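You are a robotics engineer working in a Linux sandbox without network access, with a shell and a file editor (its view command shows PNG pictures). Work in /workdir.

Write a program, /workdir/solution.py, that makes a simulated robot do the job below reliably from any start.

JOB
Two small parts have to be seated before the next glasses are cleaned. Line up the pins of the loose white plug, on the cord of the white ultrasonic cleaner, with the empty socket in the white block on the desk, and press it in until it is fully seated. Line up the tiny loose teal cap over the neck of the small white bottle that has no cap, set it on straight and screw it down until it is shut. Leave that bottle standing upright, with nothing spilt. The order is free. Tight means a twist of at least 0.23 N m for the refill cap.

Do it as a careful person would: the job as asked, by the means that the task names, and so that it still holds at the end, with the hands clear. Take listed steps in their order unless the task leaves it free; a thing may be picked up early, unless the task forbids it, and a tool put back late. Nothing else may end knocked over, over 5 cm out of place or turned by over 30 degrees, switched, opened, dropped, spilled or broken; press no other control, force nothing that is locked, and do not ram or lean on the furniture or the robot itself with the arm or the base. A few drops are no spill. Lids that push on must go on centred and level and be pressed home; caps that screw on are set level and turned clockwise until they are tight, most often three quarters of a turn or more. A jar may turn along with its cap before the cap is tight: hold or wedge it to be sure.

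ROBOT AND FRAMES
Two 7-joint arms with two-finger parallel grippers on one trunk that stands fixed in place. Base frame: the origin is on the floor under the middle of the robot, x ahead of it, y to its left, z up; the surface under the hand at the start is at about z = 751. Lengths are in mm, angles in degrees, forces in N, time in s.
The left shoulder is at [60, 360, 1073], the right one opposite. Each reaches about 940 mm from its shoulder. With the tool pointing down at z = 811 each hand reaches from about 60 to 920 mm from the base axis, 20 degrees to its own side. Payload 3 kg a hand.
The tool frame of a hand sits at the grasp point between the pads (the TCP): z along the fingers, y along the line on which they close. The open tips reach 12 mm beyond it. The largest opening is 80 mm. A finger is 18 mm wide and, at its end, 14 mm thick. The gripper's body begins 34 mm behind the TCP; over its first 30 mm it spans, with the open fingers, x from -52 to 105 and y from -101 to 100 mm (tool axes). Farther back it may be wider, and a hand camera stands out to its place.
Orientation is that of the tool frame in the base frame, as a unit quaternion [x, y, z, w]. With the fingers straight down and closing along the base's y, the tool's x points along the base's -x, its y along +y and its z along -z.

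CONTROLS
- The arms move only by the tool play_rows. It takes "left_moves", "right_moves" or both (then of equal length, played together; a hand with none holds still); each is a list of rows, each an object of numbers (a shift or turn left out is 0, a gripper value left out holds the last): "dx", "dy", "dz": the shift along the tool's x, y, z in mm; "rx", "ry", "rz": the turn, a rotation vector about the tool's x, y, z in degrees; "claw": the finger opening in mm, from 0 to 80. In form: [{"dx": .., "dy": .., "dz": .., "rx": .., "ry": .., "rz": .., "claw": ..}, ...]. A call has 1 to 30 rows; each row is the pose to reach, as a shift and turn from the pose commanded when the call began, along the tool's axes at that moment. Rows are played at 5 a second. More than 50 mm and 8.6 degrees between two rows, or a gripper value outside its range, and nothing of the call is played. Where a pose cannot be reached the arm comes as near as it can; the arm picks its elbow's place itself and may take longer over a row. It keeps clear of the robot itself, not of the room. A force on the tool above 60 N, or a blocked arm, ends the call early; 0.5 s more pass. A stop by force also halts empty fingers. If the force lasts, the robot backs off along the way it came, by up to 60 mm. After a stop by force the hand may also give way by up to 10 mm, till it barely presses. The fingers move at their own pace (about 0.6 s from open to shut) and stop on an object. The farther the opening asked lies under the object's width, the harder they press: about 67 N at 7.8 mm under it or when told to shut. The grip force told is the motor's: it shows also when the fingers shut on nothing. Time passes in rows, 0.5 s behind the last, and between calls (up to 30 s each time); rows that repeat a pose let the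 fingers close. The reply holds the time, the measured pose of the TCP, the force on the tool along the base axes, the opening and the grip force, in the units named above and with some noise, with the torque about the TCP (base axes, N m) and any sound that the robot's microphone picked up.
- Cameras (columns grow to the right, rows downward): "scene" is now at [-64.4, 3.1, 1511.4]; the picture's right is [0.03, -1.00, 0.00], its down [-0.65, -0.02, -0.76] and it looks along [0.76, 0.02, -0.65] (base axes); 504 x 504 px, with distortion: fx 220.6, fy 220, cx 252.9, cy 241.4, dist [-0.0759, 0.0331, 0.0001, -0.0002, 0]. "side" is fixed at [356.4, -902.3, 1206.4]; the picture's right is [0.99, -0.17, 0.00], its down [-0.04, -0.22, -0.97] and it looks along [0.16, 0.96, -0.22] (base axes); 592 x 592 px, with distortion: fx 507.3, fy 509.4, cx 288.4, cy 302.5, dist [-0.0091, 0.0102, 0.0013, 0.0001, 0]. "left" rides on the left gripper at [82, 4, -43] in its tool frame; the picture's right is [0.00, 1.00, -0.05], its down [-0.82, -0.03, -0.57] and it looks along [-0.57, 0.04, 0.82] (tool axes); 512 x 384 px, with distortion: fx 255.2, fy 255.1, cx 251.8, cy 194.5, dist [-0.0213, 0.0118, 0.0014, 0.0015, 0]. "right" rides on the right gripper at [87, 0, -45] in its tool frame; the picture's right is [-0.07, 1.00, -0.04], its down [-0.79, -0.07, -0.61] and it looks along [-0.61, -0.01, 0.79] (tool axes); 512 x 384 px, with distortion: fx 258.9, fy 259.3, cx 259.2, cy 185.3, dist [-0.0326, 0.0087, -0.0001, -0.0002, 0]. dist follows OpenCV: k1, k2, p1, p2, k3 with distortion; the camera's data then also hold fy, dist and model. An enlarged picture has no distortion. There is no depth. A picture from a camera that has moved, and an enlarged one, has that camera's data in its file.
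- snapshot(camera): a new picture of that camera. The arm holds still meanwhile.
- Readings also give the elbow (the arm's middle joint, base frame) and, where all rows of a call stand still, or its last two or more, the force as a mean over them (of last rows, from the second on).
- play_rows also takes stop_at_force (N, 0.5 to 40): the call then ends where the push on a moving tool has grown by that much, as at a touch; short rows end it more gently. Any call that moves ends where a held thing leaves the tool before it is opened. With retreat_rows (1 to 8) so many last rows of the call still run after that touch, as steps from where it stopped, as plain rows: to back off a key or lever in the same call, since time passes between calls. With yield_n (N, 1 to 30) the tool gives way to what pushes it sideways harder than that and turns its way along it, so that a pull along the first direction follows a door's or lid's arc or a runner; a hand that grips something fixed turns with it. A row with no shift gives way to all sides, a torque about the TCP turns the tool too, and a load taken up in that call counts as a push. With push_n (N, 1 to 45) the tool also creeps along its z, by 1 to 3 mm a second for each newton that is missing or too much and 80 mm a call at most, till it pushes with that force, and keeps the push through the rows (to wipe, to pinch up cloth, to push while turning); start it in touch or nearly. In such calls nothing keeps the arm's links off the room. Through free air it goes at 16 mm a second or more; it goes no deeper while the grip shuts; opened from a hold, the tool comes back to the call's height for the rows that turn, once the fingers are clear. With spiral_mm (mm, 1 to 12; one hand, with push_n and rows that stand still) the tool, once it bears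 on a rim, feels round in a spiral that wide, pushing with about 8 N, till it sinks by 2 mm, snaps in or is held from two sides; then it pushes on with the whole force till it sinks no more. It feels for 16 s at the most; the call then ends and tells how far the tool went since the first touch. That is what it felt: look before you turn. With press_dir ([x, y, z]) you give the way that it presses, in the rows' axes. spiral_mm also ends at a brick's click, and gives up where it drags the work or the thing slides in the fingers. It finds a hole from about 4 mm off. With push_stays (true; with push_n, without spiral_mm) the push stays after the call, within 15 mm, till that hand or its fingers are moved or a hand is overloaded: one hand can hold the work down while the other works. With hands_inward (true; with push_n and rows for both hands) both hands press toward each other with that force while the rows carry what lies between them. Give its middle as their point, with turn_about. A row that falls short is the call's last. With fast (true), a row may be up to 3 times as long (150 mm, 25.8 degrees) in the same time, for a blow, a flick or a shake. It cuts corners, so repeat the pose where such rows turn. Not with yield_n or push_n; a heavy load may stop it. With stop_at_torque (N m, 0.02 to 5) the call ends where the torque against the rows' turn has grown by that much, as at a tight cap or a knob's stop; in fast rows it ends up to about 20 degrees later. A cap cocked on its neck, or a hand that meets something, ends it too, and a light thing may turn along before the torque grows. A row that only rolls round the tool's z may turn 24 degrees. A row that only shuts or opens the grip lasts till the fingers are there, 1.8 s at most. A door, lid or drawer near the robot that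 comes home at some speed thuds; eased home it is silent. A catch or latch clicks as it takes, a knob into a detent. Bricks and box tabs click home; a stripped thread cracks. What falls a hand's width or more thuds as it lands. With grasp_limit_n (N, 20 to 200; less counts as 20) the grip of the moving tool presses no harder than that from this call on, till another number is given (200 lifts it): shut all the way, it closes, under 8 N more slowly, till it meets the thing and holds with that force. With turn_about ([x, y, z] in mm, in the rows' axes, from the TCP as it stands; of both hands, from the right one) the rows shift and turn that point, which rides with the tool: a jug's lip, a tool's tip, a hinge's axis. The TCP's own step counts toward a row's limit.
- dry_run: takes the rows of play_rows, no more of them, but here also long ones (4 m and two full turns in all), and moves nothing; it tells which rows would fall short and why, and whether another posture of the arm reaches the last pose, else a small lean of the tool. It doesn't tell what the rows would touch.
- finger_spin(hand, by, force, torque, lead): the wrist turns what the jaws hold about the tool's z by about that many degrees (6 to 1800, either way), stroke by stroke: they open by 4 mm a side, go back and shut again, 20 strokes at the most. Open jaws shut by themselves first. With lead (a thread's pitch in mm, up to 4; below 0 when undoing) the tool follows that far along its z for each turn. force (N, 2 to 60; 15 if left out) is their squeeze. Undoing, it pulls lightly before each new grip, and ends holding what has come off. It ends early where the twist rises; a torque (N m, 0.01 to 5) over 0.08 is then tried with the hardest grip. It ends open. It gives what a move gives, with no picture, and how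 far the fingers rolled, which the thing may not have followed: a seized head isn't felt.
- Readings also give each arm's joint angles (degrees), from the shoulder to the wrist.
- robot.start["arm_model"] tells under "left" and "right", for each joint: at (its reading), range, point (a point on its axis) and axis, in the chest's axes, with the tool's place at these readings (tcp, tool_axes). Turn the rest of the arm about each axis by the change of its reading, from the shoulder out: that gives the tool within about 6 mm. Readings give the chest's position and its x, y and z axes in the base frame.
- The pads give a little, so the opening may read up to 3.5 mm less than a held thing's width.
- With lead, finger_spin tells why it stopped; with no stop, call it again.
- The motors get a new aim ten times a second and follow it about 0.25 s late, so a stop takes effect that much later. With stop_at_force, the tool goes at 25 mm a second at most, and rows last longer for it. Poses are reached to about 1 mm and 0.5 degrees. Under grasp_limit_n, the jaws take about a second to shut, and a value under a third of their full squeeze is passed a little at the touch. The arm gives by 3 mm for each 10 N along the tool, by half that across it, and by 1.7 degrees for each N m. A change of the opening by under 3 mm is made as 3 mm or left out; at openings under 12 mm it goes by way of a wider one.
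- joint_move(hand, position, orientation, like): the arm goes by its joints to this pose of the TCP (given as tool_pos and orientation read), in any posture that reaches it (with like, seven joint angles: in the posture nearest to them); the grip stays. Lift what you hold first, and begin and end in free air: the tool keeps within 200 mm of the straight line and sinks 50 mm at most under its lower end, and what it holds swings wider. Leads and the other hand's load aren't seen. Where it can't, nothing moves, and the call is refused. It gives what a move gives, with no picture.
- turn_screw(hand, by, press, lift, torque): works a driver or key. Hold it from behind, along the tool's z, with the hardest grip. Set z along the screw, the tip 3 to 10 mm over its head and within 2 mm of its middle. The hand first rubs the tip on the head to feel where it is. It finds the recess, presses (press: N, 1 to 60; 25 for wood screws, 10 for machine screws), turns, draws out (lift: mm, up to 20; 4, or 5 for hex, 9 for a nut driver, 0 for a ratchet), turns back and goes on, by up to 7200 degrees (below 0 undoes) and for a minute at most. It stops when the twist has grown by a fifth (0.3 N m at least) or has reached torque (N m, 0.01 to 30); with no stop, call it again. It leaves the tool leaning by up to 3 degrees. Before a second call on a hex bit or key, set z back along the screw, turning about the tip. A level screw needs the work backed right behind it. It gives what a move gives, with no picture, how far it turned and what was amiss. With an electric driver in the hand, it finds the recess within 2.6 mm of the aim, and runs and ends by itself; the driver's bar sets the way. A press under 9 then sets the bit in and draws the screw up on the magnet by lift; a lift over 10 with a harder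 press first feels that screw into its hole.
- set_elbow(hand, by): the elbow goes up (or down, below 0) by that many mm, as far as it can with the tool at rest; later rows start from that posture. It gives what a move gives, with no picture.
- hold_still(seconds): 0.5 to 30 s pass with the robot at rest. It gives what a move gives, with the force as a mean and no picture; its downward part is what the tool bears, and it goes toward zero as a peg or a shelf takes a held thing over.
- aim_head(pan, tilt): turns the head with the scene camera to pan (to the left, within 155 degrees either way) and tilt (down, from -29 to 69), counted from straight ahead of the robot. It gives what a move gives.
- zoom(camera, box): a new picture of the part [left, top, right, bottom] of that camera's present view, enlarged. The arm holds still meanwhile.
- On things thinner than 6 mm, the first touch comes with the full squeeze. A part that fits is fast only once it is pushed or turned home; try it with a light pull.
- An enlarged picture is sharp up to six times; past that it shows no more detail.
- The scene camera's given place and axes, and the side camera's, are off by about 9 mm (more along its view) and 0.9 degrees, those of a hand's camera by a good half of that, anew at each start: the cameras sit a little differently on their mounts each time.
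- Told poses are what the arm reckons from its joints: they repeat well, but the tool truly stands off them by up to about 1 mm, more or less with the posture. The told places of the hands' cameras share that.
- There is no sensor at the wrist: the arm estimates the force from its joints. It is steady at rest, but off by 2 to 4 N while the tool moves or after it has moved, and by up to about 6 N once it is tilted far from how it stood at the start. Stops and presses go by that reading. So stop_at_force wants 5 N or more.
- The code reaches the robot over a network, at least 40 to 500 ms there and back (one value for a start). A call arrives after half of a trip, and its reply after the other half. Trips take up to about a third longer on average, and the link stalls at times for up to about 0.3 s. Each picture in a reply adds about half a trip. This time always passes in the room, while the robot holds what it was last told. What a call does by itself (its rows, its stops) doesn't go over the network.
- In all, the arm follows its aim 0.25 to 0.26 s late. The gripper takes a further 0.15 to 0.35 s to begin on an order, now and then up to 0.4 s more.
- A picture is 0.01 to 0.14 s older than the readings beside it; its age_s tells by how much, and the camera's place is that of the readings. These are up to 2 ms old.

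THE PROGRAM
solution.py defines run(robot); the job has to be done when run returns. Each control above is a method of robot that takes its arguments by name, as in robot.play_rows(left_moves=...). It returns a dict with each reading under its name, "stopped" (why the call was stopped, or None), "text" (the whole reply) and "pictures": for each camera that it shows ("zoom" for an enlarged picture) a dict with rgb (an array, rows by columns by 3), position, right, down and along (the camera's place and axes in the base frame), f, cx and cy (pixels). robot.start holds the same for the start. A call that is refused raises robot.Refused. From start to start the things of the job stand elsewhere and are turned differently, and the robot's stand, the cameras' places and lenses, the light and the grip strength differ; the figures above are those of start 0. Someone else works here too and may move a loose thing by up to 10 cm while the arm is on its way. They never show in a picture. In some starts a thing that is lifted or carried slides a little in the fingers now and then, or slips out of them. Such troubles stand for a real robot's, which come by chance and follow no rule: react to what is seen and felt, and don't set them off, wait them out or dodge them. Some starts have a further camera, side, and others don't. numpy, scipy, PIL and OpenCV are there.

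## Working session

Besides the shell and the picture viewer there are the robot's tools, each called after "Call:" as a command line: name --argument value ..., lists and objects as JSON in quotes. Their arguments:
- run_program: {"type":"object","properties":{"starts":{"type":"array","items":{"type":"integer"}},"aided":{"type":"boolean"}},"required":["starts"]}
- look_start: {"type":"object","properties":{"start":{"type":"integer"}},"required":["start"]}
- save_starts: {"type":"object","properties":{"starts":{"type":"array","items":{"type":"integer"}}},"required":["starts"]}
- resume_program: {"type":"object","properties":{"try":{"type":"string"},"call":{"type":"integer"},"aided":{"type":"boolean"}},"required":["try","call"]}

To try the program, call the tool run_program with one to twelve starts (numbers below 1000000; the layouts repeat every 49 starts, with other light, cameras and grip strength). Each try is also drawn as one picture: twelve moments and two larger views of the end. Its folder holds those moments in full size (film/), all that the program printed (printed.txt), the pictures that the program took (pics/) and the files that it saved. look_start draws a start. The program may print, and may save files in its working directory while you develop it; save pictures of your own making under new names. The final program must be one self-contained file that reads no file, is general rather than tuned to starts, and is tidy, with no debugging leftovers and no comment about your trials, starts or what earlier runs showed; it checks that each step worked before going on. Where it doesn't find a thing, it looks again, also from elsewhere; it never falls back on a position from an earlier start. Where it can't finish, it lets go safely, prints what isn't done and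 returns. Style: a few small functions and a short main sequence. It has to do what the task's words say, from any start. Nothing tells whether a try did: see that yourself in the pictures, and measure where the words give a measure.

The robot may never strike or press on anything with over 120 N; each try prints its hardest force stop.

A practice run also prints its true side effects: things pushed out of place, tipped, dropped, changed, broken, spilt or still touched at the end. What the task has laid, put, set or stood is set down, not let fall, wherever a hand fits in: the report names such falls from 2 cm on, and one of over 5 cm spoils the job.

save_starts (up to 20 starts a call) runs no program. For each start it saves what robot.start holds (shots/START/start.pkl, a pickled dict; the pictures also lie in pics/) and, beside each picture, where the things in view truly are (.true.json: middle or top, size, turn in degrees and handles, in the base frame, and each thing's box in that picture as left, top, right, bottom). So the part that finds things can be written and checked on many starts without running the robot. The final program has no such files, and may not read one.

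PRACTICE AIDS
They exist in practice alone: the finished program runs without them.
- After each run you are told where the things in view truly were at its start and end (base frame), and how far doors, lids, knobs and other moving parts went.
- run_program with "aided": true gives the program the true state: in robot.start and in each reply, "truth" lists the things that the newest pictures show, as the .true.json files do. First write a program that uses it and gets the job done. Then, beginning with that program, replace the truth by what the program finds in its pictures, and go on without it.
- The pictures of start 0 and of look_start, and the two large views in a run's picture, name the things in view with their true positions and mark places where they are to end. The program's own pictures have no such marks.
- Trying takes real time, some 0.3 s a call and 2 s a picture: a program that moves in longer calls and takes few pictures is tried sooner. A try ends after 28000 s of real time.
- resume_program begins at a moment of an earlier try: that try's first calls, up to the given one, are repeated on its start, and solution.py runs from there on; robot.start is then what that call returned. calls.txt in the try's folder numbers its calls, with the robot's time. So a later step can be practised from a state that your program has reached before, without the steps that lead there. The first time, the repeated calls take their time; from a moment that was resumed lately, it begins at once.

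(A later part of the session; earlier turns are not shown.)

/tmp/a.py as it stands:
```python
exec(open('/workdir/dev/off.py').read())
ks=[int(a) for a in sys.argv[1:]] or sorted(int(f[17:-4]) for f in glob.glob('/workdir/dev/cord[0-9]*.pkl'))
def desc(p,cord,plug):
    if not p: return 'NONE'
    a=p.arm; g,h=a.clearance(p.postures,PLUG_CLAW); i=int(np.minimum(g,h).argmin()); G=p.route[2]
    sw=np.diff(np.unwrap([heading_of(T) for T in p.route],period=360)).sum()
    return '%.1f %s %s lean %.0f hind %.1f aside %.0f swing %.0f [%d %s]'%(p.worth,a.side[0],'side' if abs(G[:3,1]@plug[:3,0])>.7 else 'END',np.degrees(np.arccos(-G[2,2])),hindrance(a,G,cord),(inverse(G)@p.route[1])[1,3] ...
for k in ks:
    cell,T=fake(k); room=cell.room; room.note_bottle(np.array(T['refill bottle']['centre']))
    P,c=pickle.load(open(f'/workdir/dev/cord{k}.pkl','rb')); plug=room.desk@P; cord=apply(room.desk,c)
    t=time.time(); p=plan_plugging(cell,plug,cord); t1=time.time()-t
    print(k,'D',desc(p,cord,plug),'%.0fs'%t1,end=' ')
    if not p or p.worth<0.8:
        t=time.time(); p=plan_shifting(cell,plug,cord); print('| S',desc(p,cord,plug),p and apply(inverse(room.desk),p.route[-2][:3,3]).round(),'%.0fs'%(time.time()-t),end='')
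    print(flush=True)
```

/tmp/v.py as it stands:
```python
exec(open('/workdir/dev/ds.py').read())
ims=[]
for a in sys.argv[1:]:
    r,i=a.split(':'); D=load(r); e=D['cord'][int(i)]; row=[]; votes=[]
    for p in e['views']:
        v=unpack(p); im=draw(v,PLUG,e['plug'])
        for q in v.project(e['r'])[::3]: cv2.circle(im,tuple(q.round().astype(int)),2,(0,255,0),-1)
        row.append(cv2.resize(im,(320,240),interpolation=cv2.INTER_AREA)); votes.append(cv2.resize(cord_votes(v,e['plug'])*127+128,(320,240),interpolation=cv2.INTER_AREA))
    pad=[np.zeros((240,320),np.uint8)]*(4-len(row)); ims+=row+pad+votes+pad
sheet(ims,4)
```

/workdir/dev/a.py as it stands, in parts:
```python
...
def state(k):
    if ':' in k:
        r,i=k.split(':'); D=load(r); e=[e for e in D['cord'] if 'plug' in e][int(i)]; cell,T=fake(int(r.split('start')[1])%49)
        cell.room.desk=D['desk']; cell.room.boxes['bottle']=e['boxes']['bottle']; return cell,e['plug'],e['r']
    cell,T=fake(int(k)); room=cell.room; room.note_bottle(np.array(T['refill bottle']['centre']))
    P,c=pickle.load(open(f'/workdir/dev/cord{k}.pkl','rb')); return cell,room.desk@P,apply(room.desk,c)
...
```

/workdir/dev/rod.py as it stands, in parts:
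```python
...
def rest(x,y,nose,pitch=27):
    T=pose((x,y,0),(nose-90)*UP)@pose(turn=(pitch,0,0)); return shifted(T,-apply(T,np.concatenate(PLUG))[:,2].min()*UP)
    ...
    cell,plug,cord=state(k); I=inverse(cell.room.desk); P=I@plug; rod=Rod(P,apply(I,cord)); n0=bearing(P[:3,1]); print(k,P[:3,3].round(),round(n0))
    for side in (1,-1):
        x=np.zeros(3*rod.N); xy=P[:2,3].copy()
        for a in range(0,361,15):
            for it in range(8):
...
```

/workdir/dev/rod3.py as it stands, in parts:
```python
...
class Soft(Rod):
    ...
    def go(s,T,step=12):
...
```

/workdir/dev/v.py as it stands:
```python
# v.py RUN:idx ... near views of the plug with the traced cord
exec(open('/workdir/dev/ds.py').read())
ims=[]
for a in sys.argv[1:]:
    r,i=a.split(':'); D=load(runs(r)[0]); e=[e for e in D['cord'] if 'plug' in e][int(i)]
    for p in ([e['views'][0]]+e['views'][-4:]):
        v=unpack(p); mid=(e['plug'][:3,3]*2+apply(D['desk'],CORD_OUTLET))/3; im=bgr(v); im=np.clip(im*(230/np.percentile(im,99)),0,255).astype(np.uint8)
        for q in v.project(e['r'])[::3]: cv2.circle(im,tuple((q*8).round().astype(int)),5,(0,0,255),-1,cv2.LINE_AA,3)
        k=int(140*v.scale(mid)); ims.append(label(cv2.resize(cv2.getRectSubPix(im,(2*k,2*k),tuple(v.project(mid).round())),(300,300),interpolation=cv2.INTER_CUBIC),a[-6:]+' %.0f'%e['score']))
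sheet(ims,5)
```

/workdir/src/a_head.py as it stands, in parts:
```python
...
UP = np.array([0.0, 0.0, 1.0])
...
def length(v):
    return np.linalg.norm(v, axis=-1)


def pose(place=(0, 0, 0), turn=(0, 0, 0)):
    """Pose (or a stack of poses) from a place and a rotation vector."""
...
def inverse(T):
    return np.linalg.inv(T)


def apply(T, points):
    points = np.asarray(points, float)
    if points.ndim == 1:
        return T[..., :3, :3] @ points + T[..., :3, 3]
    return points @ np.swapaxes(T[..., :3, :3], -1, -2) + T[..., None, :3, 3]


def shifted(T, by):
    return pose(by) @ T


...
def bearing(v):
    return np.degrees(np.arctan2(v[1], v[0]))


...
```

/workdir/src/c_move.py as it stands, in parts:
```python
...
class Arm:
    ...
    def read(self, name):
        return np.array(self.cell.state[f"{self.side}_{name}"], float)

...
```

```bash
cd /workdir && python dev/s3.py 071_start307 071_start322 071_start326 071_start319 >/dev/null; cp /tmp/m.png /tmp/m1.png; f() { grep -v zoom | sed 's/Tz [-0-9.]* [-0-9.]* //; s/\[ *-\?[0-9]*\.  *-\?[0-9]*\. .*\.\]//' | cut -c1-200; }; grep -B3 "FAILED the fingers missed" runs/071_start322/long.txt | awk 'NR%5==1' | f; grep -m1 -B12 "FAILED what the hand" runs/071_start307/long.txt | f;  python dev/v.py 071_start307:1 071_start307:2 071_start322:6
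```

```text
   #130 play_ r 200.1 [783.2, 70.8, 775.7] F [0.1, 0.0, -0.1] gap 45.0 46.7   
   #203 play_ r 322.5 [783.2, 71.0, 775.0] F [1.3, 0.1, 0.8] gap 45.2 46.8   
   #278 play_ r 446.4 [782.5, 71.9, 775.0] F [2.0, -0.4, 0.5] gap 44.8 46.8   
   #350 play_ r 566.1 [782.4, 72.0, 774.5] F [1.7, -1.3, 0.8] gap 45.0 46.8   
   #424 play_ r 690.3 [782.1, 72.3, 774.8] F [1.1, 0.2, 0.2] gap 45.2 46.5   
   #498 play_ r 816.3 [782.6, 66.0, 773.6] F [-0.1, -2.7, 11.0] gap 45.7 46.4   
  confirm plug 0.83 [-0.85  0.41  1.34] [-3.93  1.56 -0.5 ]
   #107 play_ r 156.8 [743.4, -60.1, 777.1] F [0.7, 0.2, 2.1] gap 51.8 0.1  {'stop_at_force': 12} 
   #108 play_ r 157.6 [741.8, -58.7, 777.2] F [0.0, 0.3, 1.8] gap 51.8 0.1   
   #109 play_ r 158.7 [742.7, -58.5, 776.5] F [1.0, 2.2, 2.4] gap 51.8 0.0   
   #110 play_ r 159.9 [742.9, -58.9, 777.8] F [-0.1, -1.3, 1.2] gap 51.8 0.1   
   #111 play_ r 161.1 [742.7, -59.4, 776.5] F [1.0, -0.3, 0.9] gap 51.8 0.1   
   #112 play_ r 162.7 [742.6, -59.4, 776.7] F [1.7, -1.2, 2.1] gap 37.8 20.5   
   #113 play_ r 163.8 [742.5, -59.7, 791.5] F [1.0, -0.2, 0.9] gap 35.6 21.2   
   #114 play_ r 165.2 [743.3, -59.5, 827.2] F [0.4, -0.1, 0.2] gap 35.6 21.2   
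   #115 play_ r 167.6 [702.6, -83.4, 827.3] F [2.4, 1.2, 0.9] gap 0.0 14.7   ['stopped in row 10 (right hand): the held thing left the tool; the commanded pose is now the measured one']
   #116 play_ r 169.0 [702.9, -83.9, 827.2] F [1.3, 0.8, 0.4] gap 58.3 0.0   
   #117 play_ r 170.9 [702.7, -82.8, 902.5] F [0.8, 0.3, -0.1] gap 58.3 0.0   
#117 shift_plug FAILED what the hand carried slipped out or got caught
```

View /tmp/m1.png

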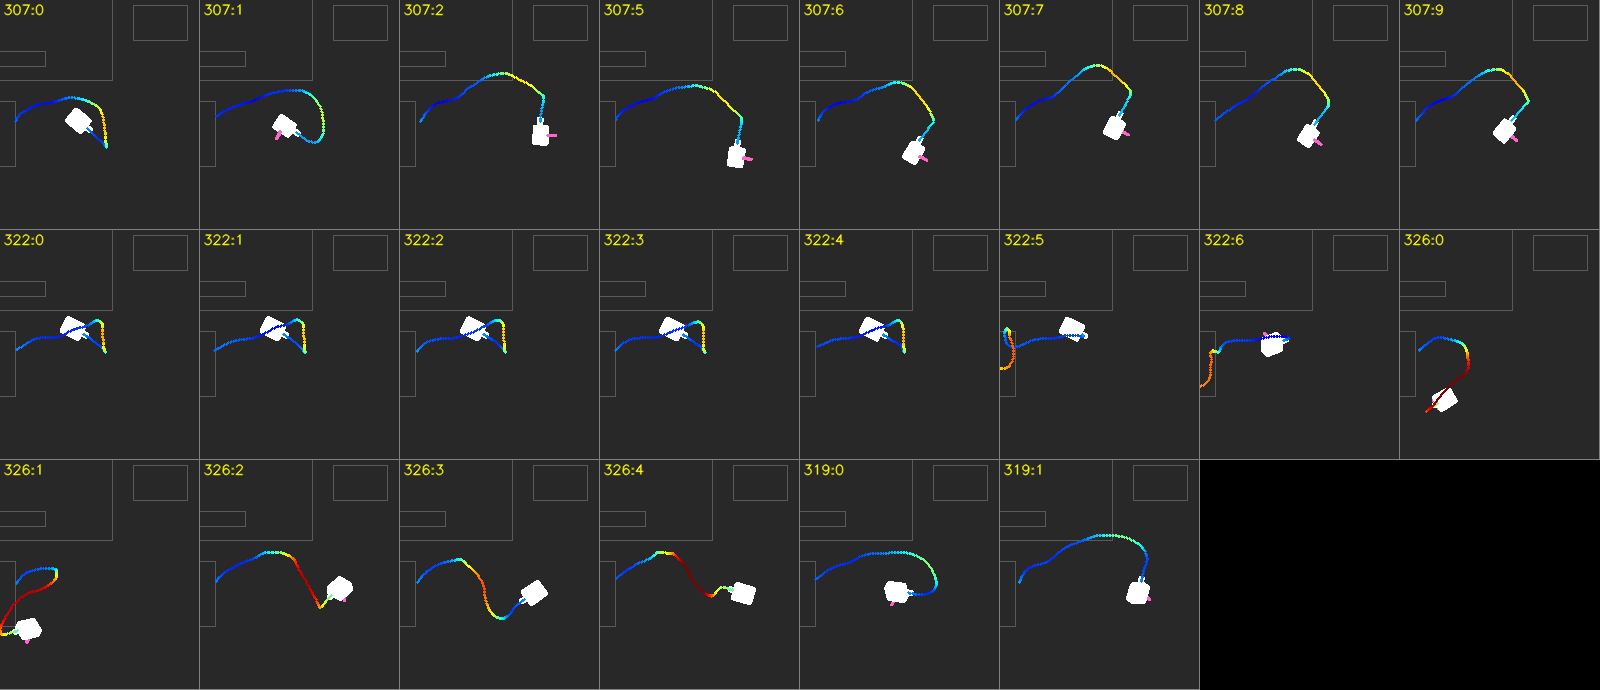

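View /tmp/m.png

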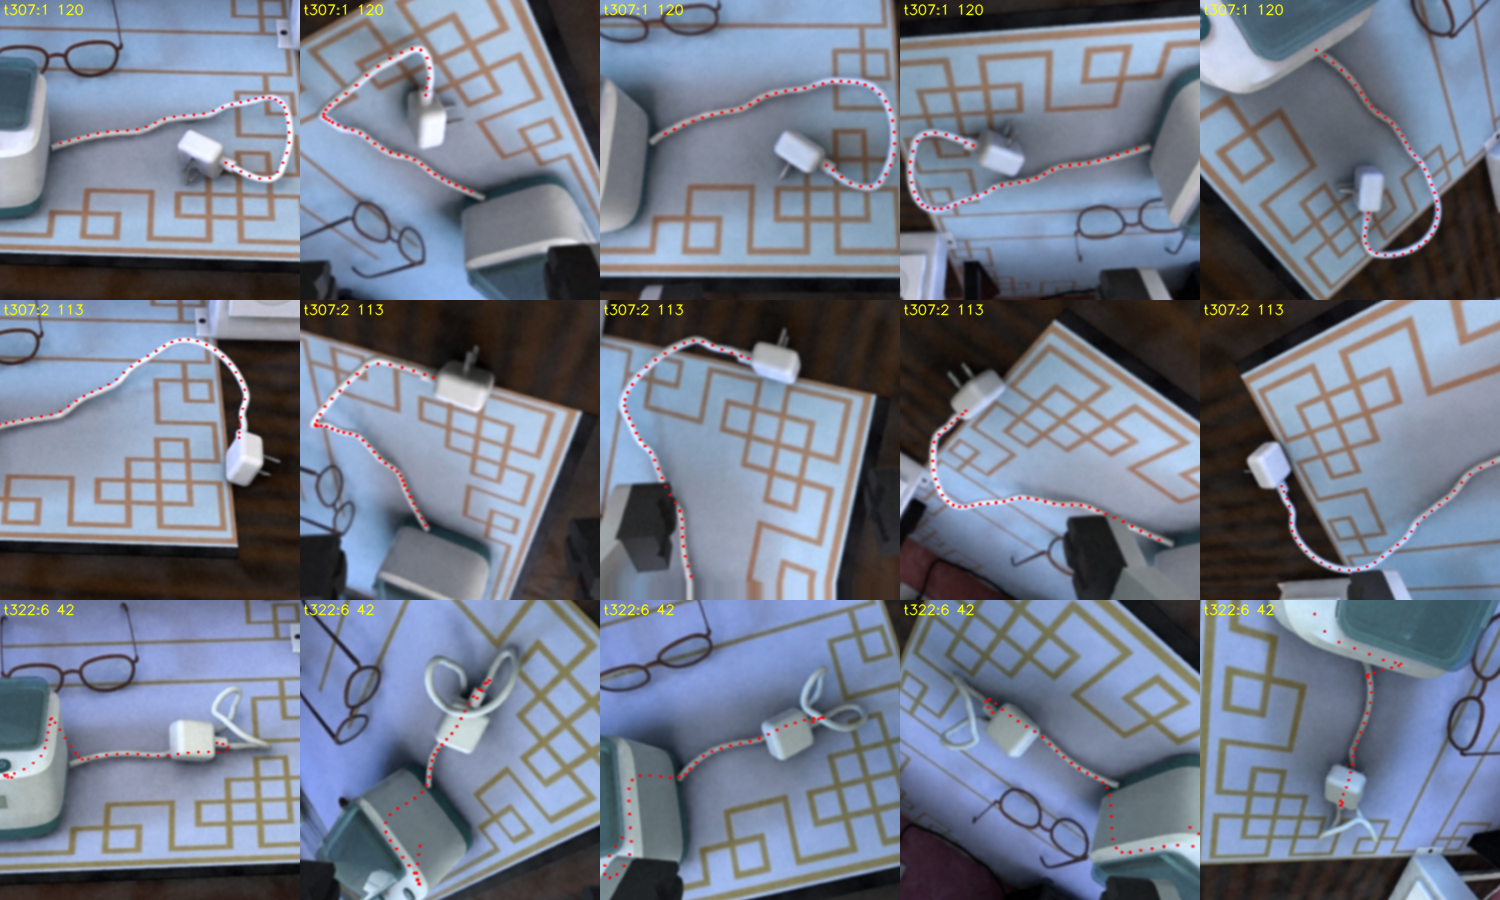

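```bash
cd /workdir && export OMP_NUM_THREADS=1; sed 's/for side in (1,-1):/for side in (-np.sign(P[2,0]),):/; s/range(0,361,15)/range(0,211,15)/' dev/rod.py > /tmp/rod7.py; (python /tmp/rod7.py 071_start307:2 071_start307:6 071_start307:1 > /tmp/o1 & python /tmp/rod7.py 071_start319:1 071_start326:2 069_start269:3 > /tmp/o2; wait; paste /tmp/o1 /tmp/o2 | sed 's/F \[[^]]*\]//g')
```

```text
071_start307:2 [-190.   39.   20.] 177	071_start319:1 [-186.   44.   28.] 163
  yaw    0 at [-204.   69.]  roll 12.1 yaw 5.4 pitch -9.7 E 60	  yaw    0 at [-199.   71.]  roll 8.1 yaw 4.5 pitch 11.3 E 57
  yaw   30 at [-196.   26.]  roll 11.6 yaw -3.4 pitch -11.2 E 59	  yaw   30 at [-192.   28.]  roll 6.8 yaw -2.9 pitch 9.5 E 57
  yaw   60 at [-163.  -19.]  roll 11.3 yaw -8.1 pitch -12.8 E 61	  yaw   60 at [-161.  -15.]  roll 5.9 yaw -7.6 pitch 7.7 E 58
  yaw   90 at [-113.  -47.]  roll 10.6 yaw -13.2 pitch -14.7 E 64	  yaw   90 at [-114.  -44.]  roll 4.5 yaw -12.8 pitch 5.6 E 62
  yaw  120 at [-52. -54.]  roll 9.6 yaw -18.4 pitch -17.0 E 69	  yaw  120 at [-54. -53.]  roll 2.6 yaw -18.5 pitch 3.2 E 67
  yaw  150 at [ 15. -37.]  roll 8.3 yaw -22.8 pitch -19.9 E 75	  yaw  150 at [ 11. -38.]  roll 0.4 yaw -23.5 pitch 0.3 E 74
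  yaw  180 at [76.  2.]  roll 7.8 yaw -23.7 pitch -24.5 E 82	  yaw  180 at [75.  1.]  roll -2.0 yaw -27.0 pitch -2.8 E 81
  yaw  210 at [114.  60.]  roll 3.7 yaw -28.5 pitch -27.0 E 91	  yaw  210 at [122.  54.]  roll -4.2 yaw -25.8 pitch -6.9 E 90
071_start307:6 [-192.  104.   21.] 147	071_start326:2 [-177.   40.   28.] -47
  yaw    0 at [-201.  135.]  roll 11.9 yaw 3.8 pitch -7.7 E 60	  yaw    0 at [-175.   30.]  roll -2.3 yaw -0.3 pitch -0.3 E 60
  yaw   30 at [-194.   97.]  roll 11.6 yaw -2.9 pitch -9.3 E 60	  yaw  -30 at [-200.   20.]  roll -3.0 yaw 7.1 pitch 0.1 E 61
  yaw   60 at [-168.   49.]  roll 11.7 yaw -6.5 pitch -11.0 E 61	  yaw  -60 at [-246.   34.]  roll -3.3 yaw 13.4 pitch 0.1 E 65
  yaw   90 at [-127.    8.]  roll 11.4 yaw -10.3 pitch -13.0 E 63	  yaw  -90 at [-299.   73.]  roll -3.6 yaw 18.2 pitch -0.2 E 69
  yaw  120 at [-72. -18.]  roll 10.7 yaw -14.5 pitch -15.3 E 68	  yaw -120 at [-341.  137.]  roll -4.0 yaw 21.5 pitch -0.5 E 74
  yaw  150 at [-11. -22.]  roll 9.4 yaw -19.1 pitch -17.9 E 73	  yaw -150 at [-359.  217.]  roll -4.5 yaw 23.6 pitch -0.8 E 79
  yaw  180 at [51. -3.]  roll 7.6 yaw -23.4 pitch -21.1 E 81	  yaw -180 at [-344.  297.]  roll -4.9 yaw 25.1 pitch -1.1 E 86
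  yaw  210 at [107.  39.]  roll 5.0 yaw -26.4 pitch -24.9 E 89	  yaw -210 at [-298.  361.]  roll -5.3 yaw 26.3 pitch -1.3 E 94
071_start307:1 [-172.  151.   21.] 57	069_start269:3 [-206.  213.   30.] -145
  yaw    0 at [-166.  158.]  roll 7.7 yaw 1.1 pitch 5.6 E 61	  yaw    0 at [-206.  226.]  roll 9.3 yaw 1.7 pitch -1.8 E 60
  yaw   30 at [-163.  152.]  roll 8.5 yaw -1.3 pitch 5.6 E 61	  yaw   30 at [-210.  202.]  roll 8.8 yaw -0.9 pitch -0.7 E 60
  yaw   60 at [-160.  135.]  roll 9.2 yaw -3.8 pitch 4.7 E 62	  yaw   60 at [-205.  178.]  roll 8.3 yaw -3.4 pitch 0.6 E 61
  yaw   90 at [-150.  109.]  roll 9.8 yaw -6.4 pitch 3.5 E 64	  yaw   90 at [-190.  157.]  roll 7.8 yaw -6.0 pitch 1.8 E 63
  yaw  120 at [-129.   79.]  roll 10.3 yaw -9.4 pitch 2.1 E 68	  yaw  120 at [-168.  143.]  roll 7.2 yaw -8.5 pitch 3.0 E 67
  yaw  150 at [-96.  50.]  roll 10.6 yaw -12.8 pitch 0.3 E 73	  yaw  150 at [-143.  138.]  roll 6.5 yaw -10.8 pitch 4.4 E 71
  yaw  180 at [-50.  29.]  roll 10.6 yaw -16.7 pitch -2.1 E 80	  yaw  180 at [-118.  140.]  roll 5.7 yaw -13.0 pitch 5.9 E 77
  yaw  210 at [ 3. 21.]  roll 10.0 yaw -20.8 pitch -5.3 E 87	  yaw  210 at [-97. 150.]  roll 4.6 yaw -14.9 pitch 7.6 E 84
```

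```bash
cd /workdir && export OMP_NUM_THREADS=1; cat > dev/rod8.py <<'E'
exec(open('/workdir/dev/rod3.py').read())
for k in ks:
    cell,plug,cord=state(k); I=inverse(cell.room.desk); P=I@plug; n0=bearing(P[:3,1]); r0=np.degrees(np.arctan2(-P[2,0],P[2,2])); print(k,'nose %.0f roll %.0f'%(n0,r0),P[:2,3].round())
    for turn,spot,roll in itertools.product((200,290,-200,-290),((-190,150),(-190,30)),(0.4,-0.5)):
        rod=Soft(P,apply(I,cord),28); pk=0
        for s in (*np.linspace(0,1,7),*np.linspace(1,0.2,5)[1:]):
            F,_=rod.go(shifted(rest(*spot,n0+turn*s,0)@pose(turn=(0,r0*roll,0)),25*UP),20); pk=max(pk,length(F))
        v=np.r_[spot,turn*.2].astype(float)
        for it in range(30):
            F,w=rod.go(rest(v[0],v[1],n0+v[2]),30); v+=np.clip(np.r_[F[:2]*60,w[1]*1.2],-8,8)
            if length(np.r_[F[:2]/.13,w[1]/4])<1: break
        print('  turn %d %s r%.1f pull %.1f -> %s turn %.0f r%.1f p%.0f'%(turn,spot,roll,pk,v[:2].round(),v[2],w[0],w[2]),flush=True)
E
(timeout 550 python dev/rod8.py 071_start307:2 > /tmp/o1 & timeout 550 python dev/rod8.py 071_start307:1 > /tmp/o2; wait; paste /tmp/o1 /tmp/o2)
```

```text
071_start307:2 nose 177 roll 70 [-190.   39.]	071_start307:1 nose 57 roll 69 [-172.  151.]
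  turn 200 (-190, 150) r0.4 pull 0.4 -> [-231.  115.] turn 109 r-0.0 p-3	  turn 200 (-190, 150) r0.4 pull 0.3 -> [-190.  167.] turn 65 r14.8 p-10
  turn 200 (-190, 150) r-0.5 pull 0.4 -> [-212.  134.] turn 84 r-4.4 p2	  turn 200 (-190, 150) r-0.5 pull 0.3 -> [-188.  154.] turn 43 r7.6 p9
  turn 200 (-190, 30) r0.4 pull 0.4 -> [-204.   49.] turn 74 r15.6 p-14	  turn 200 (-190, 30) r0.4 pull 1.2 -> [-174.   77.] turn 79 r8.4 p9
  turn 200 (-190, 30) r-0.5 pull 0.4 -> [-203.   49.] turn 73 r4.2 p0	  turn 200 (-190, 30) r-0.5 pull 1.0 -> [-178.   69.] turn 70 r6.1 p9
  turn 290 (-190, 150) r0.4 pull 0.4 -> [-219.  140.] turn 190 r4.5 p-4	  turn 290 (-190, 150) r0.4 pull 0.3 -> [-211.  177.] turn 122 r-6.1 p4
  turn 290 (-190, 150) r-0.5 pull 0.4 -> [-216.  135.] turn 150 r-16.2 p-11	  turn 290 (-190, 150) r-0.5 pull 0.4 -> [-188.  154.] turn 73 r4.7 p8
  turn 290 (-190, 30) r0.4 pull 0.4 -> [-201.   56.] turn 99 r13.6 p-6	  turn 290 (-190, 30) r0.4 pull 1.2 -> [-195.   77.] turn 107 r-2.4 p10
  turn 290 (-190, 30) r-0.5 pull 0.4 -> [-202.   52.] turn 94 r6.2 p-2	  turn 290 (-190, 30) r-0.5 pull 1.0 -> [-190.   75.] turn 104 r-2.9 p12
  turn -200 (-190, 150) r0.4 pull 0.3 -> [-193.  142.] turn -44 r10.4 p-6	  turn -200 (-190, 150) r0.4 pull 0.2 -> [-187.  152.] turn -37 r5.6 p2
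  turn -200 (-190, 150) r-0.5 pull 0.3 -> [-192.  146.] turn -42 r8.9 p-8	  turn -200 (-190, 150) r-0.5 pull 0.2 -> [-187.  152.] turn -37 r5.6 p2
  turn -200 (-190, 30) r0.4 pull 0.6 -> [-169.   30.] turn -79 r7.3 p-0	  turn -200 (-190, 30) r0.4 pull 1.2 -> [-173.   55.] turn -64 r13.2 p4
  turn -200 (-190, 30) r-0.5 pull 0.6 -> [-174.   19.] turn -68 r-16.8 p-28	  turn -200 (-190, 30) r-0.5 pull 1.0 -> [-164.   56.] turn -76 r6.8 p-2
  turn -290 (-190, 150) r0.4 pull 0.3 -> [-191.  150.] turn -54 r10.4 p-6	  turn -290 (-190, 150) r0.4 pull 0.2 -> [-186.  152.] turn -48 r5.5 p2
  turn -290 (-190, 150) r-0.5 pull 0.3 -> [-193.  154.] turn -46 r10.9 p-6	  turn -290 (-190, 150) r-0.5 pull 0.2 -> [-186.  152.] turn -48 r5.5 p2
  turn -290 (-190, 30) r0.4 pull 0.6 -> [-168.   34.] turn -101 r4.4 p4	  turn -290 (-190, 30) r0.4 pull 1.2 -> [-181.   52.] turn -68 r18.2 p4
  turn -290 (-190, 30) r-0.5 pull 0.6 -> [-168.   28.] turn -97 r-14.6 p-15	  turn -290 (-190, 30) r-0.5 pull 1.0 -> [-175.   39.] turn -78 r19.5 p-6
```

```bash
cd /workdir && ls && wc -l src/*.py && cat src/a_head.py src/b_arm.py src/c_move.py
```

```text
dev
good_059.py
pics
runs
shots
solution.py
src
src_bak_045
src_bak_052
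src_bak_056
src_bak_058
src_bak_062
src_bak_070
start0
   89 src/a_head.py
   64 src/b_arm.py
  298 src/c_move.py
   82 src/d_view.py
   96 src/e_fit.py
  192 src/f_find.py
  185 src/g_cap.py
  208 src/h_plug.py
  159 src/i_plugging.py
   23 src/j_main.py
 1396 total
"""Screw the cap on the refill bottle and plug in the ultrasonic cleaner.

Lengths are in mm and angles in degrees; a pose is a 4 x 4 matrix in the base frame.
"""
import contextlib
import itertools
from collections import namedtuple

import cv2
import numpy as np
from scipy import ndimage
from scipy.optimize import least_squares
from scipy.spatial.distance import cdist
from scipy.spatial.transform import Rotation
from scipy.stats import binom

UP = np.array([0.0, 0.0, 1.0])
TEAL, WHITE = (-1, 1, 0), (1, 1, -1)
PLUG_WIDTH, PLUG_CLAW, CORD_WIDTH, CORD_CLAW = 38, 52, 6.5, 32
CORD_OUTLET, CORD_LENGTH = (-165, 292, 16), 380
SWING_SPOTS = (-180, 55, 0), (-195, 100, 0), (-240, 110, 0)
RNG = np.random.default_rng(0)
SEEDS = np.array([(-a, 20, a, 110, b, 40, c) for a in (-40, 0, 40) for b in (-90, 0, 90) for c in (-130, 40)], float)

Plan = namedtuple("Plan", "worth arm route postures")
Fit = namedtuple("Fit", "share place")


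class Failed(Exception):
    """A step could not be done."""


# ---------------------------------------------------------------- geometry

def unit(v):
    return v / np.maximum(np.linalg.norm(v, axis=-1, keepdims=True), 1e-9)


def length(v):
    return np.linalg.norm(v, axis=-1)


def pose(place=(0, 0, 0), turn=(0, 0, 0)):
    """Pose (or a stack of poses) from a place and a rotation vector."""
    place, turn = np.broadcast_arrays(np.asarray(place, float), np.asarray(turn, float))
    T = np.tile(np.eye(4), place.shape[:-1] + (1, 1))
    T[..., :3, :3] = Rotation.from_rotvec(np.radians(turn)).as_matrix()
    T[..., :3, 3] = place
    return T


def turn_of(T):
    return np.degrees(Rotation.from_matrix(T[..., :3, :3]).as_rotvec())


def inverse(T):
    return np.linalg.inv(T)


def apply(T, points):
    points = np.asarray(points, float)
    if points.ndim == 1:
        return T[..., :3, :3] @ points + T[..., :3, 3]
    return points @ np.swapaxes(T[..., :3, :3], -1, -2) + T[..., None, :3, 3]


def shifted(T, by):
    return pose(by) @ T


def tool_pose(place, heading, lean=0.0):
    """Fingers down with the camera towards heading, then the fingers swung that way by lean."""
    return pose(place, (0, 0, heading)) @ pose(turn=(0, -lean, 0)) @ pose(turn=(180, 0, 0))


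def bearing(v):
    return np.degrees(np.arctan2(v[1], v[0]))


def heading_of(tool):
    return bearing(np.cross(UP, tool[:3, 1]))


def between(A, B, shares):
    """Poses on the straight way from A to B."""
    step = inverse(A) @ B
    return [A @ pose(step[..., :3, 3] * s, turn_of(step) * s) for s in shares]


# ---------------------------------------------------------------- arm model and planning

class Kinematics:
    """One arm as a chain of joints, wrapped in spheres. Works on stacks of postures."""

    def __init__(self, model, chest, camera):
        self.zero = np.array(model["at"])
        self.low, self.high = np.array(model["range"]).T
        self.low[3] = 35  # keeps the elbow short of its full stretch
        self.points = np.array(model["point"]) + chest
        self.axes = unit(np.array(model["axis"]))
        self.cross = np.cross(np.eye(3), self.axes[:, None])
        self.tool = pose(np.array(model["tcp"]) + chest, turn_of(np.array(model["tool_axes"]).T))
        shoulder, elbow, wrist = self.points[[1, 3, 4]]
        back = self.axes[4] * np.sign(self.axes[4] @ (elbow - wrist))
        forearm = ((0, 0, 58), (0, 65, 62), (70, 88, 42), (130, 80, 42), (190, 40, 62), (250, 0, 65), (320, 0, 68))
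        self.links = [(4, wrist + b * back + s * self.axes[5], r) for b, s, r in forearm] + [
            (2, elbow, 95), (2, (shoulder + elbow) / 2, 90),
            (0, shoulder, 125), (0, shoulder - 140 * UP, 90), (0, shoulder - 280 * UP, 105)]
        self.hand = np.array(
            [(0, y, -53, 21) for y in np.linspace(-82, 82, 9)] + [(0, y, -80, 30) for y in np.linspace(-75, 75, 7)]
            + [(-38, y, z, 18) for y in (-12, 12) for z in (-54, -72)]
            + [(*apply(camera, (0, 0, -15)), 22), (60, 0, -78, 16)]
            + [(0, 88, -105, 16), (0, 0, -128, 50), (0, -62, -122, 32), (0, 0, -190, 56), (0, 0, -245, 56)])

    def chain(self, Q):
        """The motion of each link away from the model's posture."""
        a = np.radians(Q - self.zero)[..., None, None]
        R = np.eye(3) + np.sin(a) * self.cross + (1 - np.cos(a)) * (self.cross @ self.cross)
        T = np.tile(np.eye(4), Q.shape + (1, 1))
        T[..., :3, :3] = R
        T[..., :3, 3] = self.points - np.einsum("bjkl,jl->bjk", R, self.points)
        for j in range(1, 7):
            T[:, j] = T[:, j - 1] @ T[:, j]
        return T

    def solve(self, Q, goals, steps=40):
        """Postures near Q that reach the goals, and which of them do."""
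        for _ in range(steps):
            T = self.chain(Q)
            tool = T[:, 6] @ self.tool
            miss = np.c_[(goals[..., :3, 3] - tool[:, :3, 3]) / 300,
                         np.radians(turn_of(goals[..., :3, :3] @ tool[:, :3, :3].swapaxes(1, 2)))]
            axes = np.einsum("bjkl,jl->bjk", T[..., :3, :3], self.axes)
            points = np.einsum("bjkl,jl->bjk", T[..., :3, :3], self.points) + T[..., :3, 3]
            J = np.concatenate([np.cross(axes, tool[:, None, :3, 3] - points) / 300, axes], 2)
            step = np.degrees(J @ np.linalg.solve(J.swapaxes(1, 2) @ J + 1e-3 * np.eye(6), miss[..., None]))[..., 0]
            Q = np.clip(Q + step / np.maximum(1, length(step) / 40)[:, None], self.low + 2, self.high - 2)
        return Q, length(miss) < 2e-3

    def hand_spheres(self, claw):
        """Centres and radii in the tool frame. The fingertips are left out, as they go among the things."""
        hand = np.array([(0, claw / 2 + 14, -22, 13), (0, -claw / 2 - 14, -22, 13), *self.hand])
        return hand[:, :3], hand[:, 3]

    def spheres(self, Q, claw):
        T, (hand, radii) = self.chain(Q), self.hand_spheres(claw)
        centres = [apply(T[:, 6] @ self.tool, hand)] + [apply(T[:, j], [c]) for j, c, _ in self.links]
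        return np.concatenate(centres, 1), np.r_[radii, [r for _, _, r in self.links]]

    def slack(self, Q):
        return np.minimum(Q - self.low, self.high - Q).min(-1)


class Room:
    """Boxes that the arms keep clear of, in the desk frame.

    That frame lies on the desk under the socket's holes, with x into the socket and y to the left.
    """

    def __init__(self):
        self.desk = None
        self.boxes = {
            "shelf": [(-80, 95, 250), (235, 1000, 320)], "shelf end": [(-80, 68, 234), (235, 95, 320)],
            "shelf leg": [(50, 68, 0), (200, 105, 250)], "block": [(0, -54, 0), (70, 54, 128)],
            "cleaner": [(-252, 290, 0), (-122, 500, 100)], "glasses": [(-52, 229, 0), (-22, 365, 44)],
            "temples": [(-40, 240, 0), (115, 380, 42)],
            "lamp": [(-80, -240, 285), (240, -60, 460)], "monitor": [(70, 400, 320), (170, 1030, 680)],
            "jug": [(-530, 615, 0), (-245, 940, 150)], "left things": [(-300, 545, 0), (235, 1200, 130)],
            "back": [(130, -400, 0), (400, 1200, 250)], "wall": [(240, -900, 0), (400, 1500, 1500)],
            "side wall": [(-1500, -900, 0), (400, -720, 1500)]}

    def at(self, *point):
        return apply(self.desk, point)

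    def at_block(self, points):
        x, y, _ = apply(inverse(self.desk), points).T
        return (x > -5) & (y < 85)

    def note_bottle(self, foot):
        """The bottle is kept as its axis; clearance() adds its radius."""
        x, y, _ = apply(inverse(self.desk), foot)
        self.boxes["bottle"] = [(x, y, 0), (x, y, 90)]

    def clearance(self, centres, radii, skip):
        """For each set of spheres, the least gap to the boxes and the least height over the desk."""
        local = apply(inverse(self.desk), centres).astype(np.float32).T.copy()
        gaps = np.inf
        for name, box in self.boxes.items():
            if name not in skip:
                gap = np.sqrt(sum((v - v.clip(low, high)) ** 2 for v, low, high in zip(local, *np.float32(box))))
                gaps = np.minimum(gaps, gap - 23 * (name == "bottle"))
        return (gaps.T - radii).min(1), (local[2].T - radii).min(1)

    def hides(self, target, eye):
        line = np.linspace(target + unit(eye - target), eye, 100)[None]
        return self.clearance(line, 0, skip=("glasses", "temples", "jug"))[0][0] <= 0


class Arm:
    """One arm: its readings, its moves and the choice of its postures."""

    def __init__(self, cell, side):
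        self.cell, self.side, self.width = cell, side, np.inf
        self.mount = inverse(self.tool) @ cell.lenses[side].pose
        self.kin = Kinematics(cell.state["arm_model"][side], cell.state["chest position"], self.mount)
        self.rest = tool_pose((400, 480 if side == "left" else -480, 1200), 180)

    def read(self, name):
        return np.array(self.cell.state[f"{self.side}_{name}"], float)

    @property
    def tool(self):
        return pose(self.read("tool_pos"), Rotation.from_quat(self.read("orientation")).as_rotvec(degrees=True))

    @property
    def other(self):
        return self.cell.right if self.side == "left" else self.cell.left

    def play(self, steps, claw=None, **options):
        """Play steps given in the tool frame; tells why the call was stopped, if it was."""
        rows = [dict(zip(("dx", "dy", "dz", "rx", "ry", "rz"), map(float, (*T[:3, 3], *turn_of(T))))) for T in steps]
        if claw is not None:
            rows = [dict(row, claw=float(claw)) for row in rows]
        return self.cell.do("play_rows", **{f"{self.side}_moves": rows}, **options)["stopped"]

    def move(self, goal, pace=40, **options):
        """Go straight to the goal. The last row is short, so that the arm settles exactly."""
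        step = inverse(self.tool) @ goal
        way, turn = length(step[:3, 3]), length(turn_of(step))
        count = int(max(way / pace, turn / 8)) + 1
        if count > 28:
            return self.move(between(self.tool, goal, [0.5])[0], pace, **options) or self.move(goal, pace, **options)
        last = 1 / max(way / 2.5, turn / 1.2, 1)
        shares = [*np.linspace(0, 1 - last, count + 1)[1:], 1] if last < 0.5 else [1]
        return self.play(between(np.eye(4), step, shares), **options)

    def settle(self, goal):
        """Go to the goal and take out what error is left."""
        self.move(goal, 20)
        for _ in range(3):
            step = inverse(self.tool) @ goal
            if max(length(step[:3, 3]), length(turn_of(step))) < 0.3:
                break
            self.play([step @ pose((0, 0, -2.5))] * 2 + [step])

    def grip(self, claw, force=200):
        self.width = np.inf
        self.play([np.eye(4)], claw, grasp_limit_n=force)

    def clearance(self, Q, claw, skip=(), beside=None):
        """For each posture, the least gap to the room and the robot, and the least height over the desk."""
        centres, radii = self.kin.spheres(Q, claw)
        gap, height = self.cell.room.clearance(centres[:, :-3], radii[:-3], skip)
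        beside = self.other.read("joint angles") if beside is None else beside
        others, sizes = self.other.kin.spheres(beside[None], 60)
        apart = (cdist(centres.reshape(-1, 3), others[0]) - sizes).min(1).reshape(len(Q), -1)
        own = length(centres[:, :-8, None] - centres[:, None, -4:]) - radii[:-8, None] - radii[-4:]
        return np.minimum(gap, np.minimum((apart - radii).min(1), own.min((1, 2)))), height

    def hand_gaps(self, routes, claw, floor=0, skip=()):
        """For each route (a list of poses), the least gap that the hand alone has at its poses."""
        centres, radii = self.kin.hand_spheres(claw)
        gap, height = self.cell.room.clearance(apply(np.reshape(routes, (-1, 4, 4)), centres), radii, skip)
        return np.minimum(gap, height - floor).reshape(len(routes), -1).min(1)

    def choose(self, routes, claw, merit=0.0, margin=25, least=0, floor=0, skip=(), beside=None, seeds=SEEDS):
        """Of several routes the best that the arm can follow clear of everything, or None.

        The other arm stands in the posture beside, else as it is now.
        """
        if not routes:
            return None
        routes, now, gap = np.array(routes), self.read("joint angles"), self.hand_gaps(routes, claw, floor, skip)
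        merit = RNG.normal(merit, self.cell.variety, len(routes))
        promise = np.where(gap > least, merit + 2 * np.minimum(gap / margin, 1), -np.inf)
        order, best = np.argsort(-promise)[:min(900, (gap > least).sum())], None
        for batch in (order[k:k + 30] for k in range(0, len(order), 30)):
            if best and best.worth > promise[batch[0]] + 0.3:
                break
            index = np.repeat(batch, len(seeds) + 1)
            Q = np.tile([now, *seeds], (len(batch), 1))[:, None]
            ease = np.full(len(Q), np.inf)
            for step in range(4 * routes.shape[1] - 3):
                goals, = between(routes[index, step // 4], routes[index, (step + 3) // 4], [step % 4 / 4])
                postures, keep = self.kin.solve(Q[:, -1], goals, 5 if step else 20)
                gap_now, height = self.clearance(postures, claw, skip, beside)
                gap_now = np.minimum(gap_now, height - floor)
                ease = np.minimum(ease, 2 * np.minimum(gap_now / margin, 1) + np.minimum(self.kin.slack(postures) / 20, 1))
                keep &= gap_now > least
                Q, index, ease = np.concatenate([Q, postures[:, None]], 1)[keep], index[keep], ease[keep]
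                if not len(Q):
                    break
            worth = ease + merit[index] - length(Q[:, 1, :5:2]) / 400 - length(Q[:, 1] - now) / 600
            best = best_plan([best] + [Plan(w, self, routes[i], q[1::4]) for w, i, q in zip(worth, index, Q)])
        return best

    def rate(self, ways):
        """For chains of postures: their cost, the way covered along each, and how far it stays within safe gaps."""
        Q = ways.reshape(-1, 7)
        gap, height = np.reshape(self.clearance(Q, self.read("finger_gap")), (2, len(ways), -1))
        places = (self.kin.chain(Q)[:, 6] @ self.kin.tool)[:, :3, 3].reshape(len(ways), -1, 3)
        strides = length(np.gradient(places, axis=1)) + 2 * length(np.gradient(ways, axis=1))
        risk = 60 * np.maximum(0, 1 - gap / 90) ** 3 + 30 * np.maximum(0, 1 - height / 160) ** 2
        run, gap = strides.cumsum(1), np.minimum(gap, height)
        needed = np.minimum(gap[:, :1] + run / 12, gap[:, -1:] + (run[:, -1:] - run) / 12).clip(max=45) - 10
        return (strides * (1 + risk)).sum(1), run, (gap - needed).min(1)

    def way_to(self, goal):
        """Postures that lead to the goal in short stages, well clear of things and high over the desk."""
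        curve = binom.pmf(range(5), 4, np.linspace(0, 1, 60)[:, None])
        best = np.linspace(self.read("joint angles"), goal, 5)
        for spread in (0, 35, 50, 70):
            middle = best
            while spread > 4:
                knots = np.tile(best, (32, 1, 1))
                knots[1:, 1:4] = RNG.normal(middle[1:4], spread, (31, 3, 7)).clip(self.kin.low + 5, self.kin.high - 5)
                cost, _, safety = self.rate(curve @ knots)
                knots = knots[np.argsort(cost - 100 * np.minimum(safety, 0))]
                best, middle, spread = knots[0], knots[:6].mean(0), spread * 0.8
            cost, run, safety = (value[0] for value in self.rate(curve @ best[None]))
            if safety > 0 and (spread or cost < 1.3 * run[-1]):
                stops = np.linspace(0, run[-1], int(run[-1] / 220) + 2)[1:]
                return (curve @ best)[np.searchsorted(run, stops)]
        raise Failed("the arm has no clear way")

    def travel(self, goal):
        """Go to a posture by the joints."""
        for Q in self.way_to(goal):
            T = self.kin.chain(Q[None])[0, 6] @ self.kin.tool
            if self.cell.do("joint_move", hand=self.side, position=T[:3, 3].tolist(), like=Q.tolist(),
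                            orientation=Rotation.from_matrix(T[:3, :3]).as_quat().tolist())["stopped"]:
                raise Failed("the arm met something on its way")

    def park(self):
        if length((self.tool - self.rest)[:3, 3]) > 20:
            self.travel(sure(self.choose([[self.rest]], 80)).postures[0])

    def view(self, target, reach):
        """An enlarged picture of what lies within reach of the target."""
        return self.cell.zoom(self.side, self.tool @ self.mount, target, reach)

    def aim(self, target, side, slope, distance, rolls=range(-180, 180, 30)):
        """Point the camera at the target from about that side, slope and distance; tells whether it could."""
        for back, drop, swing in itertools.product((0, 50, 110, 190), (0, 12, -12), (0, 20, -20)):
            camera = pose(target, (side + swing + 90) * UP) @ pose(turn=(drop - slope - 90, 0, 0))
            camera = camera @ pose((0, 0, -distance - back))
            if not self.cell.room.hides(target, camera[:3, 3]):
                routes = [[camera @ pose(turn=roll * UP) @ inverse(self.mount)] for roll in rolls]
                plan = self.choose(routes, 80, margin=80, least=45, floor=65)
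                if plan:
                    self.travel(plan.postures[0])
                    return True
        return False

    def approach(self, goal):
        """Go to the goal gently; on meeting something, go back."""
        start = self.tool
        if self.move(goal, 5, stop_at_force=12):
            self.move(start, 15)
            raise Failed("the hand met something on its way")
        self.settle(goal)

    def holds(self):
        return abs(self.read("finger_gap") - self.width) < 5

    def take(self, width, force=200):
        self.grip(0, force)
        self.width = width
        if not self.holds():
            raise Failed("the fingers missed what they should take")

    def carry(self, way):
        for goal in way:
            if self.move(goal, 15) or not self.holds():
                raise Failed("what the hand carried slipped out or got caught")

    def put_down(self, way):
        """Carry what is held along the way, the last leg of it only till it touches."""
        self.carry(way[:-1])
        self.move(way[-1], 5, stop_at_force=7)

    def press(self, direction, force, **options):
        self.play([np.eye(4)] * 12, push_n=force, press_dir=(direction @ self.tool[:3, :3]).tolist(), **options)

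    def withdraw(self, claw, way):
        """Let go and draw back along the fingers, as far as there is room for it."""
        self.grip(claw)
        ways = np.linspace(20, way, 5)
        routes = [[self.tool, self.tool @ pose(-back * UP)] for back in ways]
        plan = self.choose(routes, claw, ways / 50, margin=10, least=-30, floor=-30, skip=["bottle"], seeds=())
        self.move((plan.route if plan else routes[0])[1], 15)


def best_plan(plans):
    return max(filter(None, plans), key=lambda plan: plan.worth, default=None)


def sure(plan):
    if plan is None:
        raise Failed("no arm can get there")
    return plan


def begin(plans):
    """Bring an arm to the start of the best of the plans."""
    plan = sure(best_plan(plans))
    plan.arm.other.park()
    plan.arm.travel(plan.postures[0])
    return plan


class Cell:
    """The robot with its newest readings, and the room."""

    def __init__(self, robot):
        self.robot, self.state, self.room, self.sounds = robot, dict(robot.start), Room(), ""
        self.variety = 0.0  # grows with each new try of a step, so that other plans get their turn
        self.lenses = {name: View(picture) for name, picture in robot.start["pictures"].items()}
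        self.corrections = {name: np.eye(4) for name in self.lenses}
        self.arms = self.left, self.right = Arm(self, "left"), Arm(self, "right")

    def do(self, control, **arguments):
        try:
            reply = getattr(self.robot, control)(**arguments)
        except self.robot.Refused as refusal:
            raise Failed(f"{control} was refused: {refusal}") from None
        self.state.update(reply)
        self.sounds += "".join(line for line in reply["text"].splitlines() if line.startswith("heard"))
        return reply

    def park(self):
        for arm in self.arms:
            arm.park()

    def turn_head(self, pan, tilt):
        self.do("aim_head", pan=pan, tilt=tilt)
        self.lenses["scene"] = View(self.do("snapshot", camera="scene")["pictures"]["scene"])

    def view(self, target, reach):
        """An enlarged picture from the head of what lies within reach of the target."""
        return self.zoom("scene", self.lenses["scene"].pose, target, reach)

    def zoom(self, camera, place, target, reach):
        lens = self.lenses[camera]
        x, y, depth = apply(inverse(place @ self.corrections[camera]), target)
        half = lens.size * min(0.5, reach * lens.focal / depth / lens.size[1])
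        middle = np.clip(lens.middle + lens.focal * np.array([x, y]) / depth, half, lens.size - half)
        box = [int(v) for v in (*(middle - half), *(middle + half))]
        return View(self.do("zoom", camera=camera, box=box)["pictures"]["zoom"], self.corrections[camera])
```

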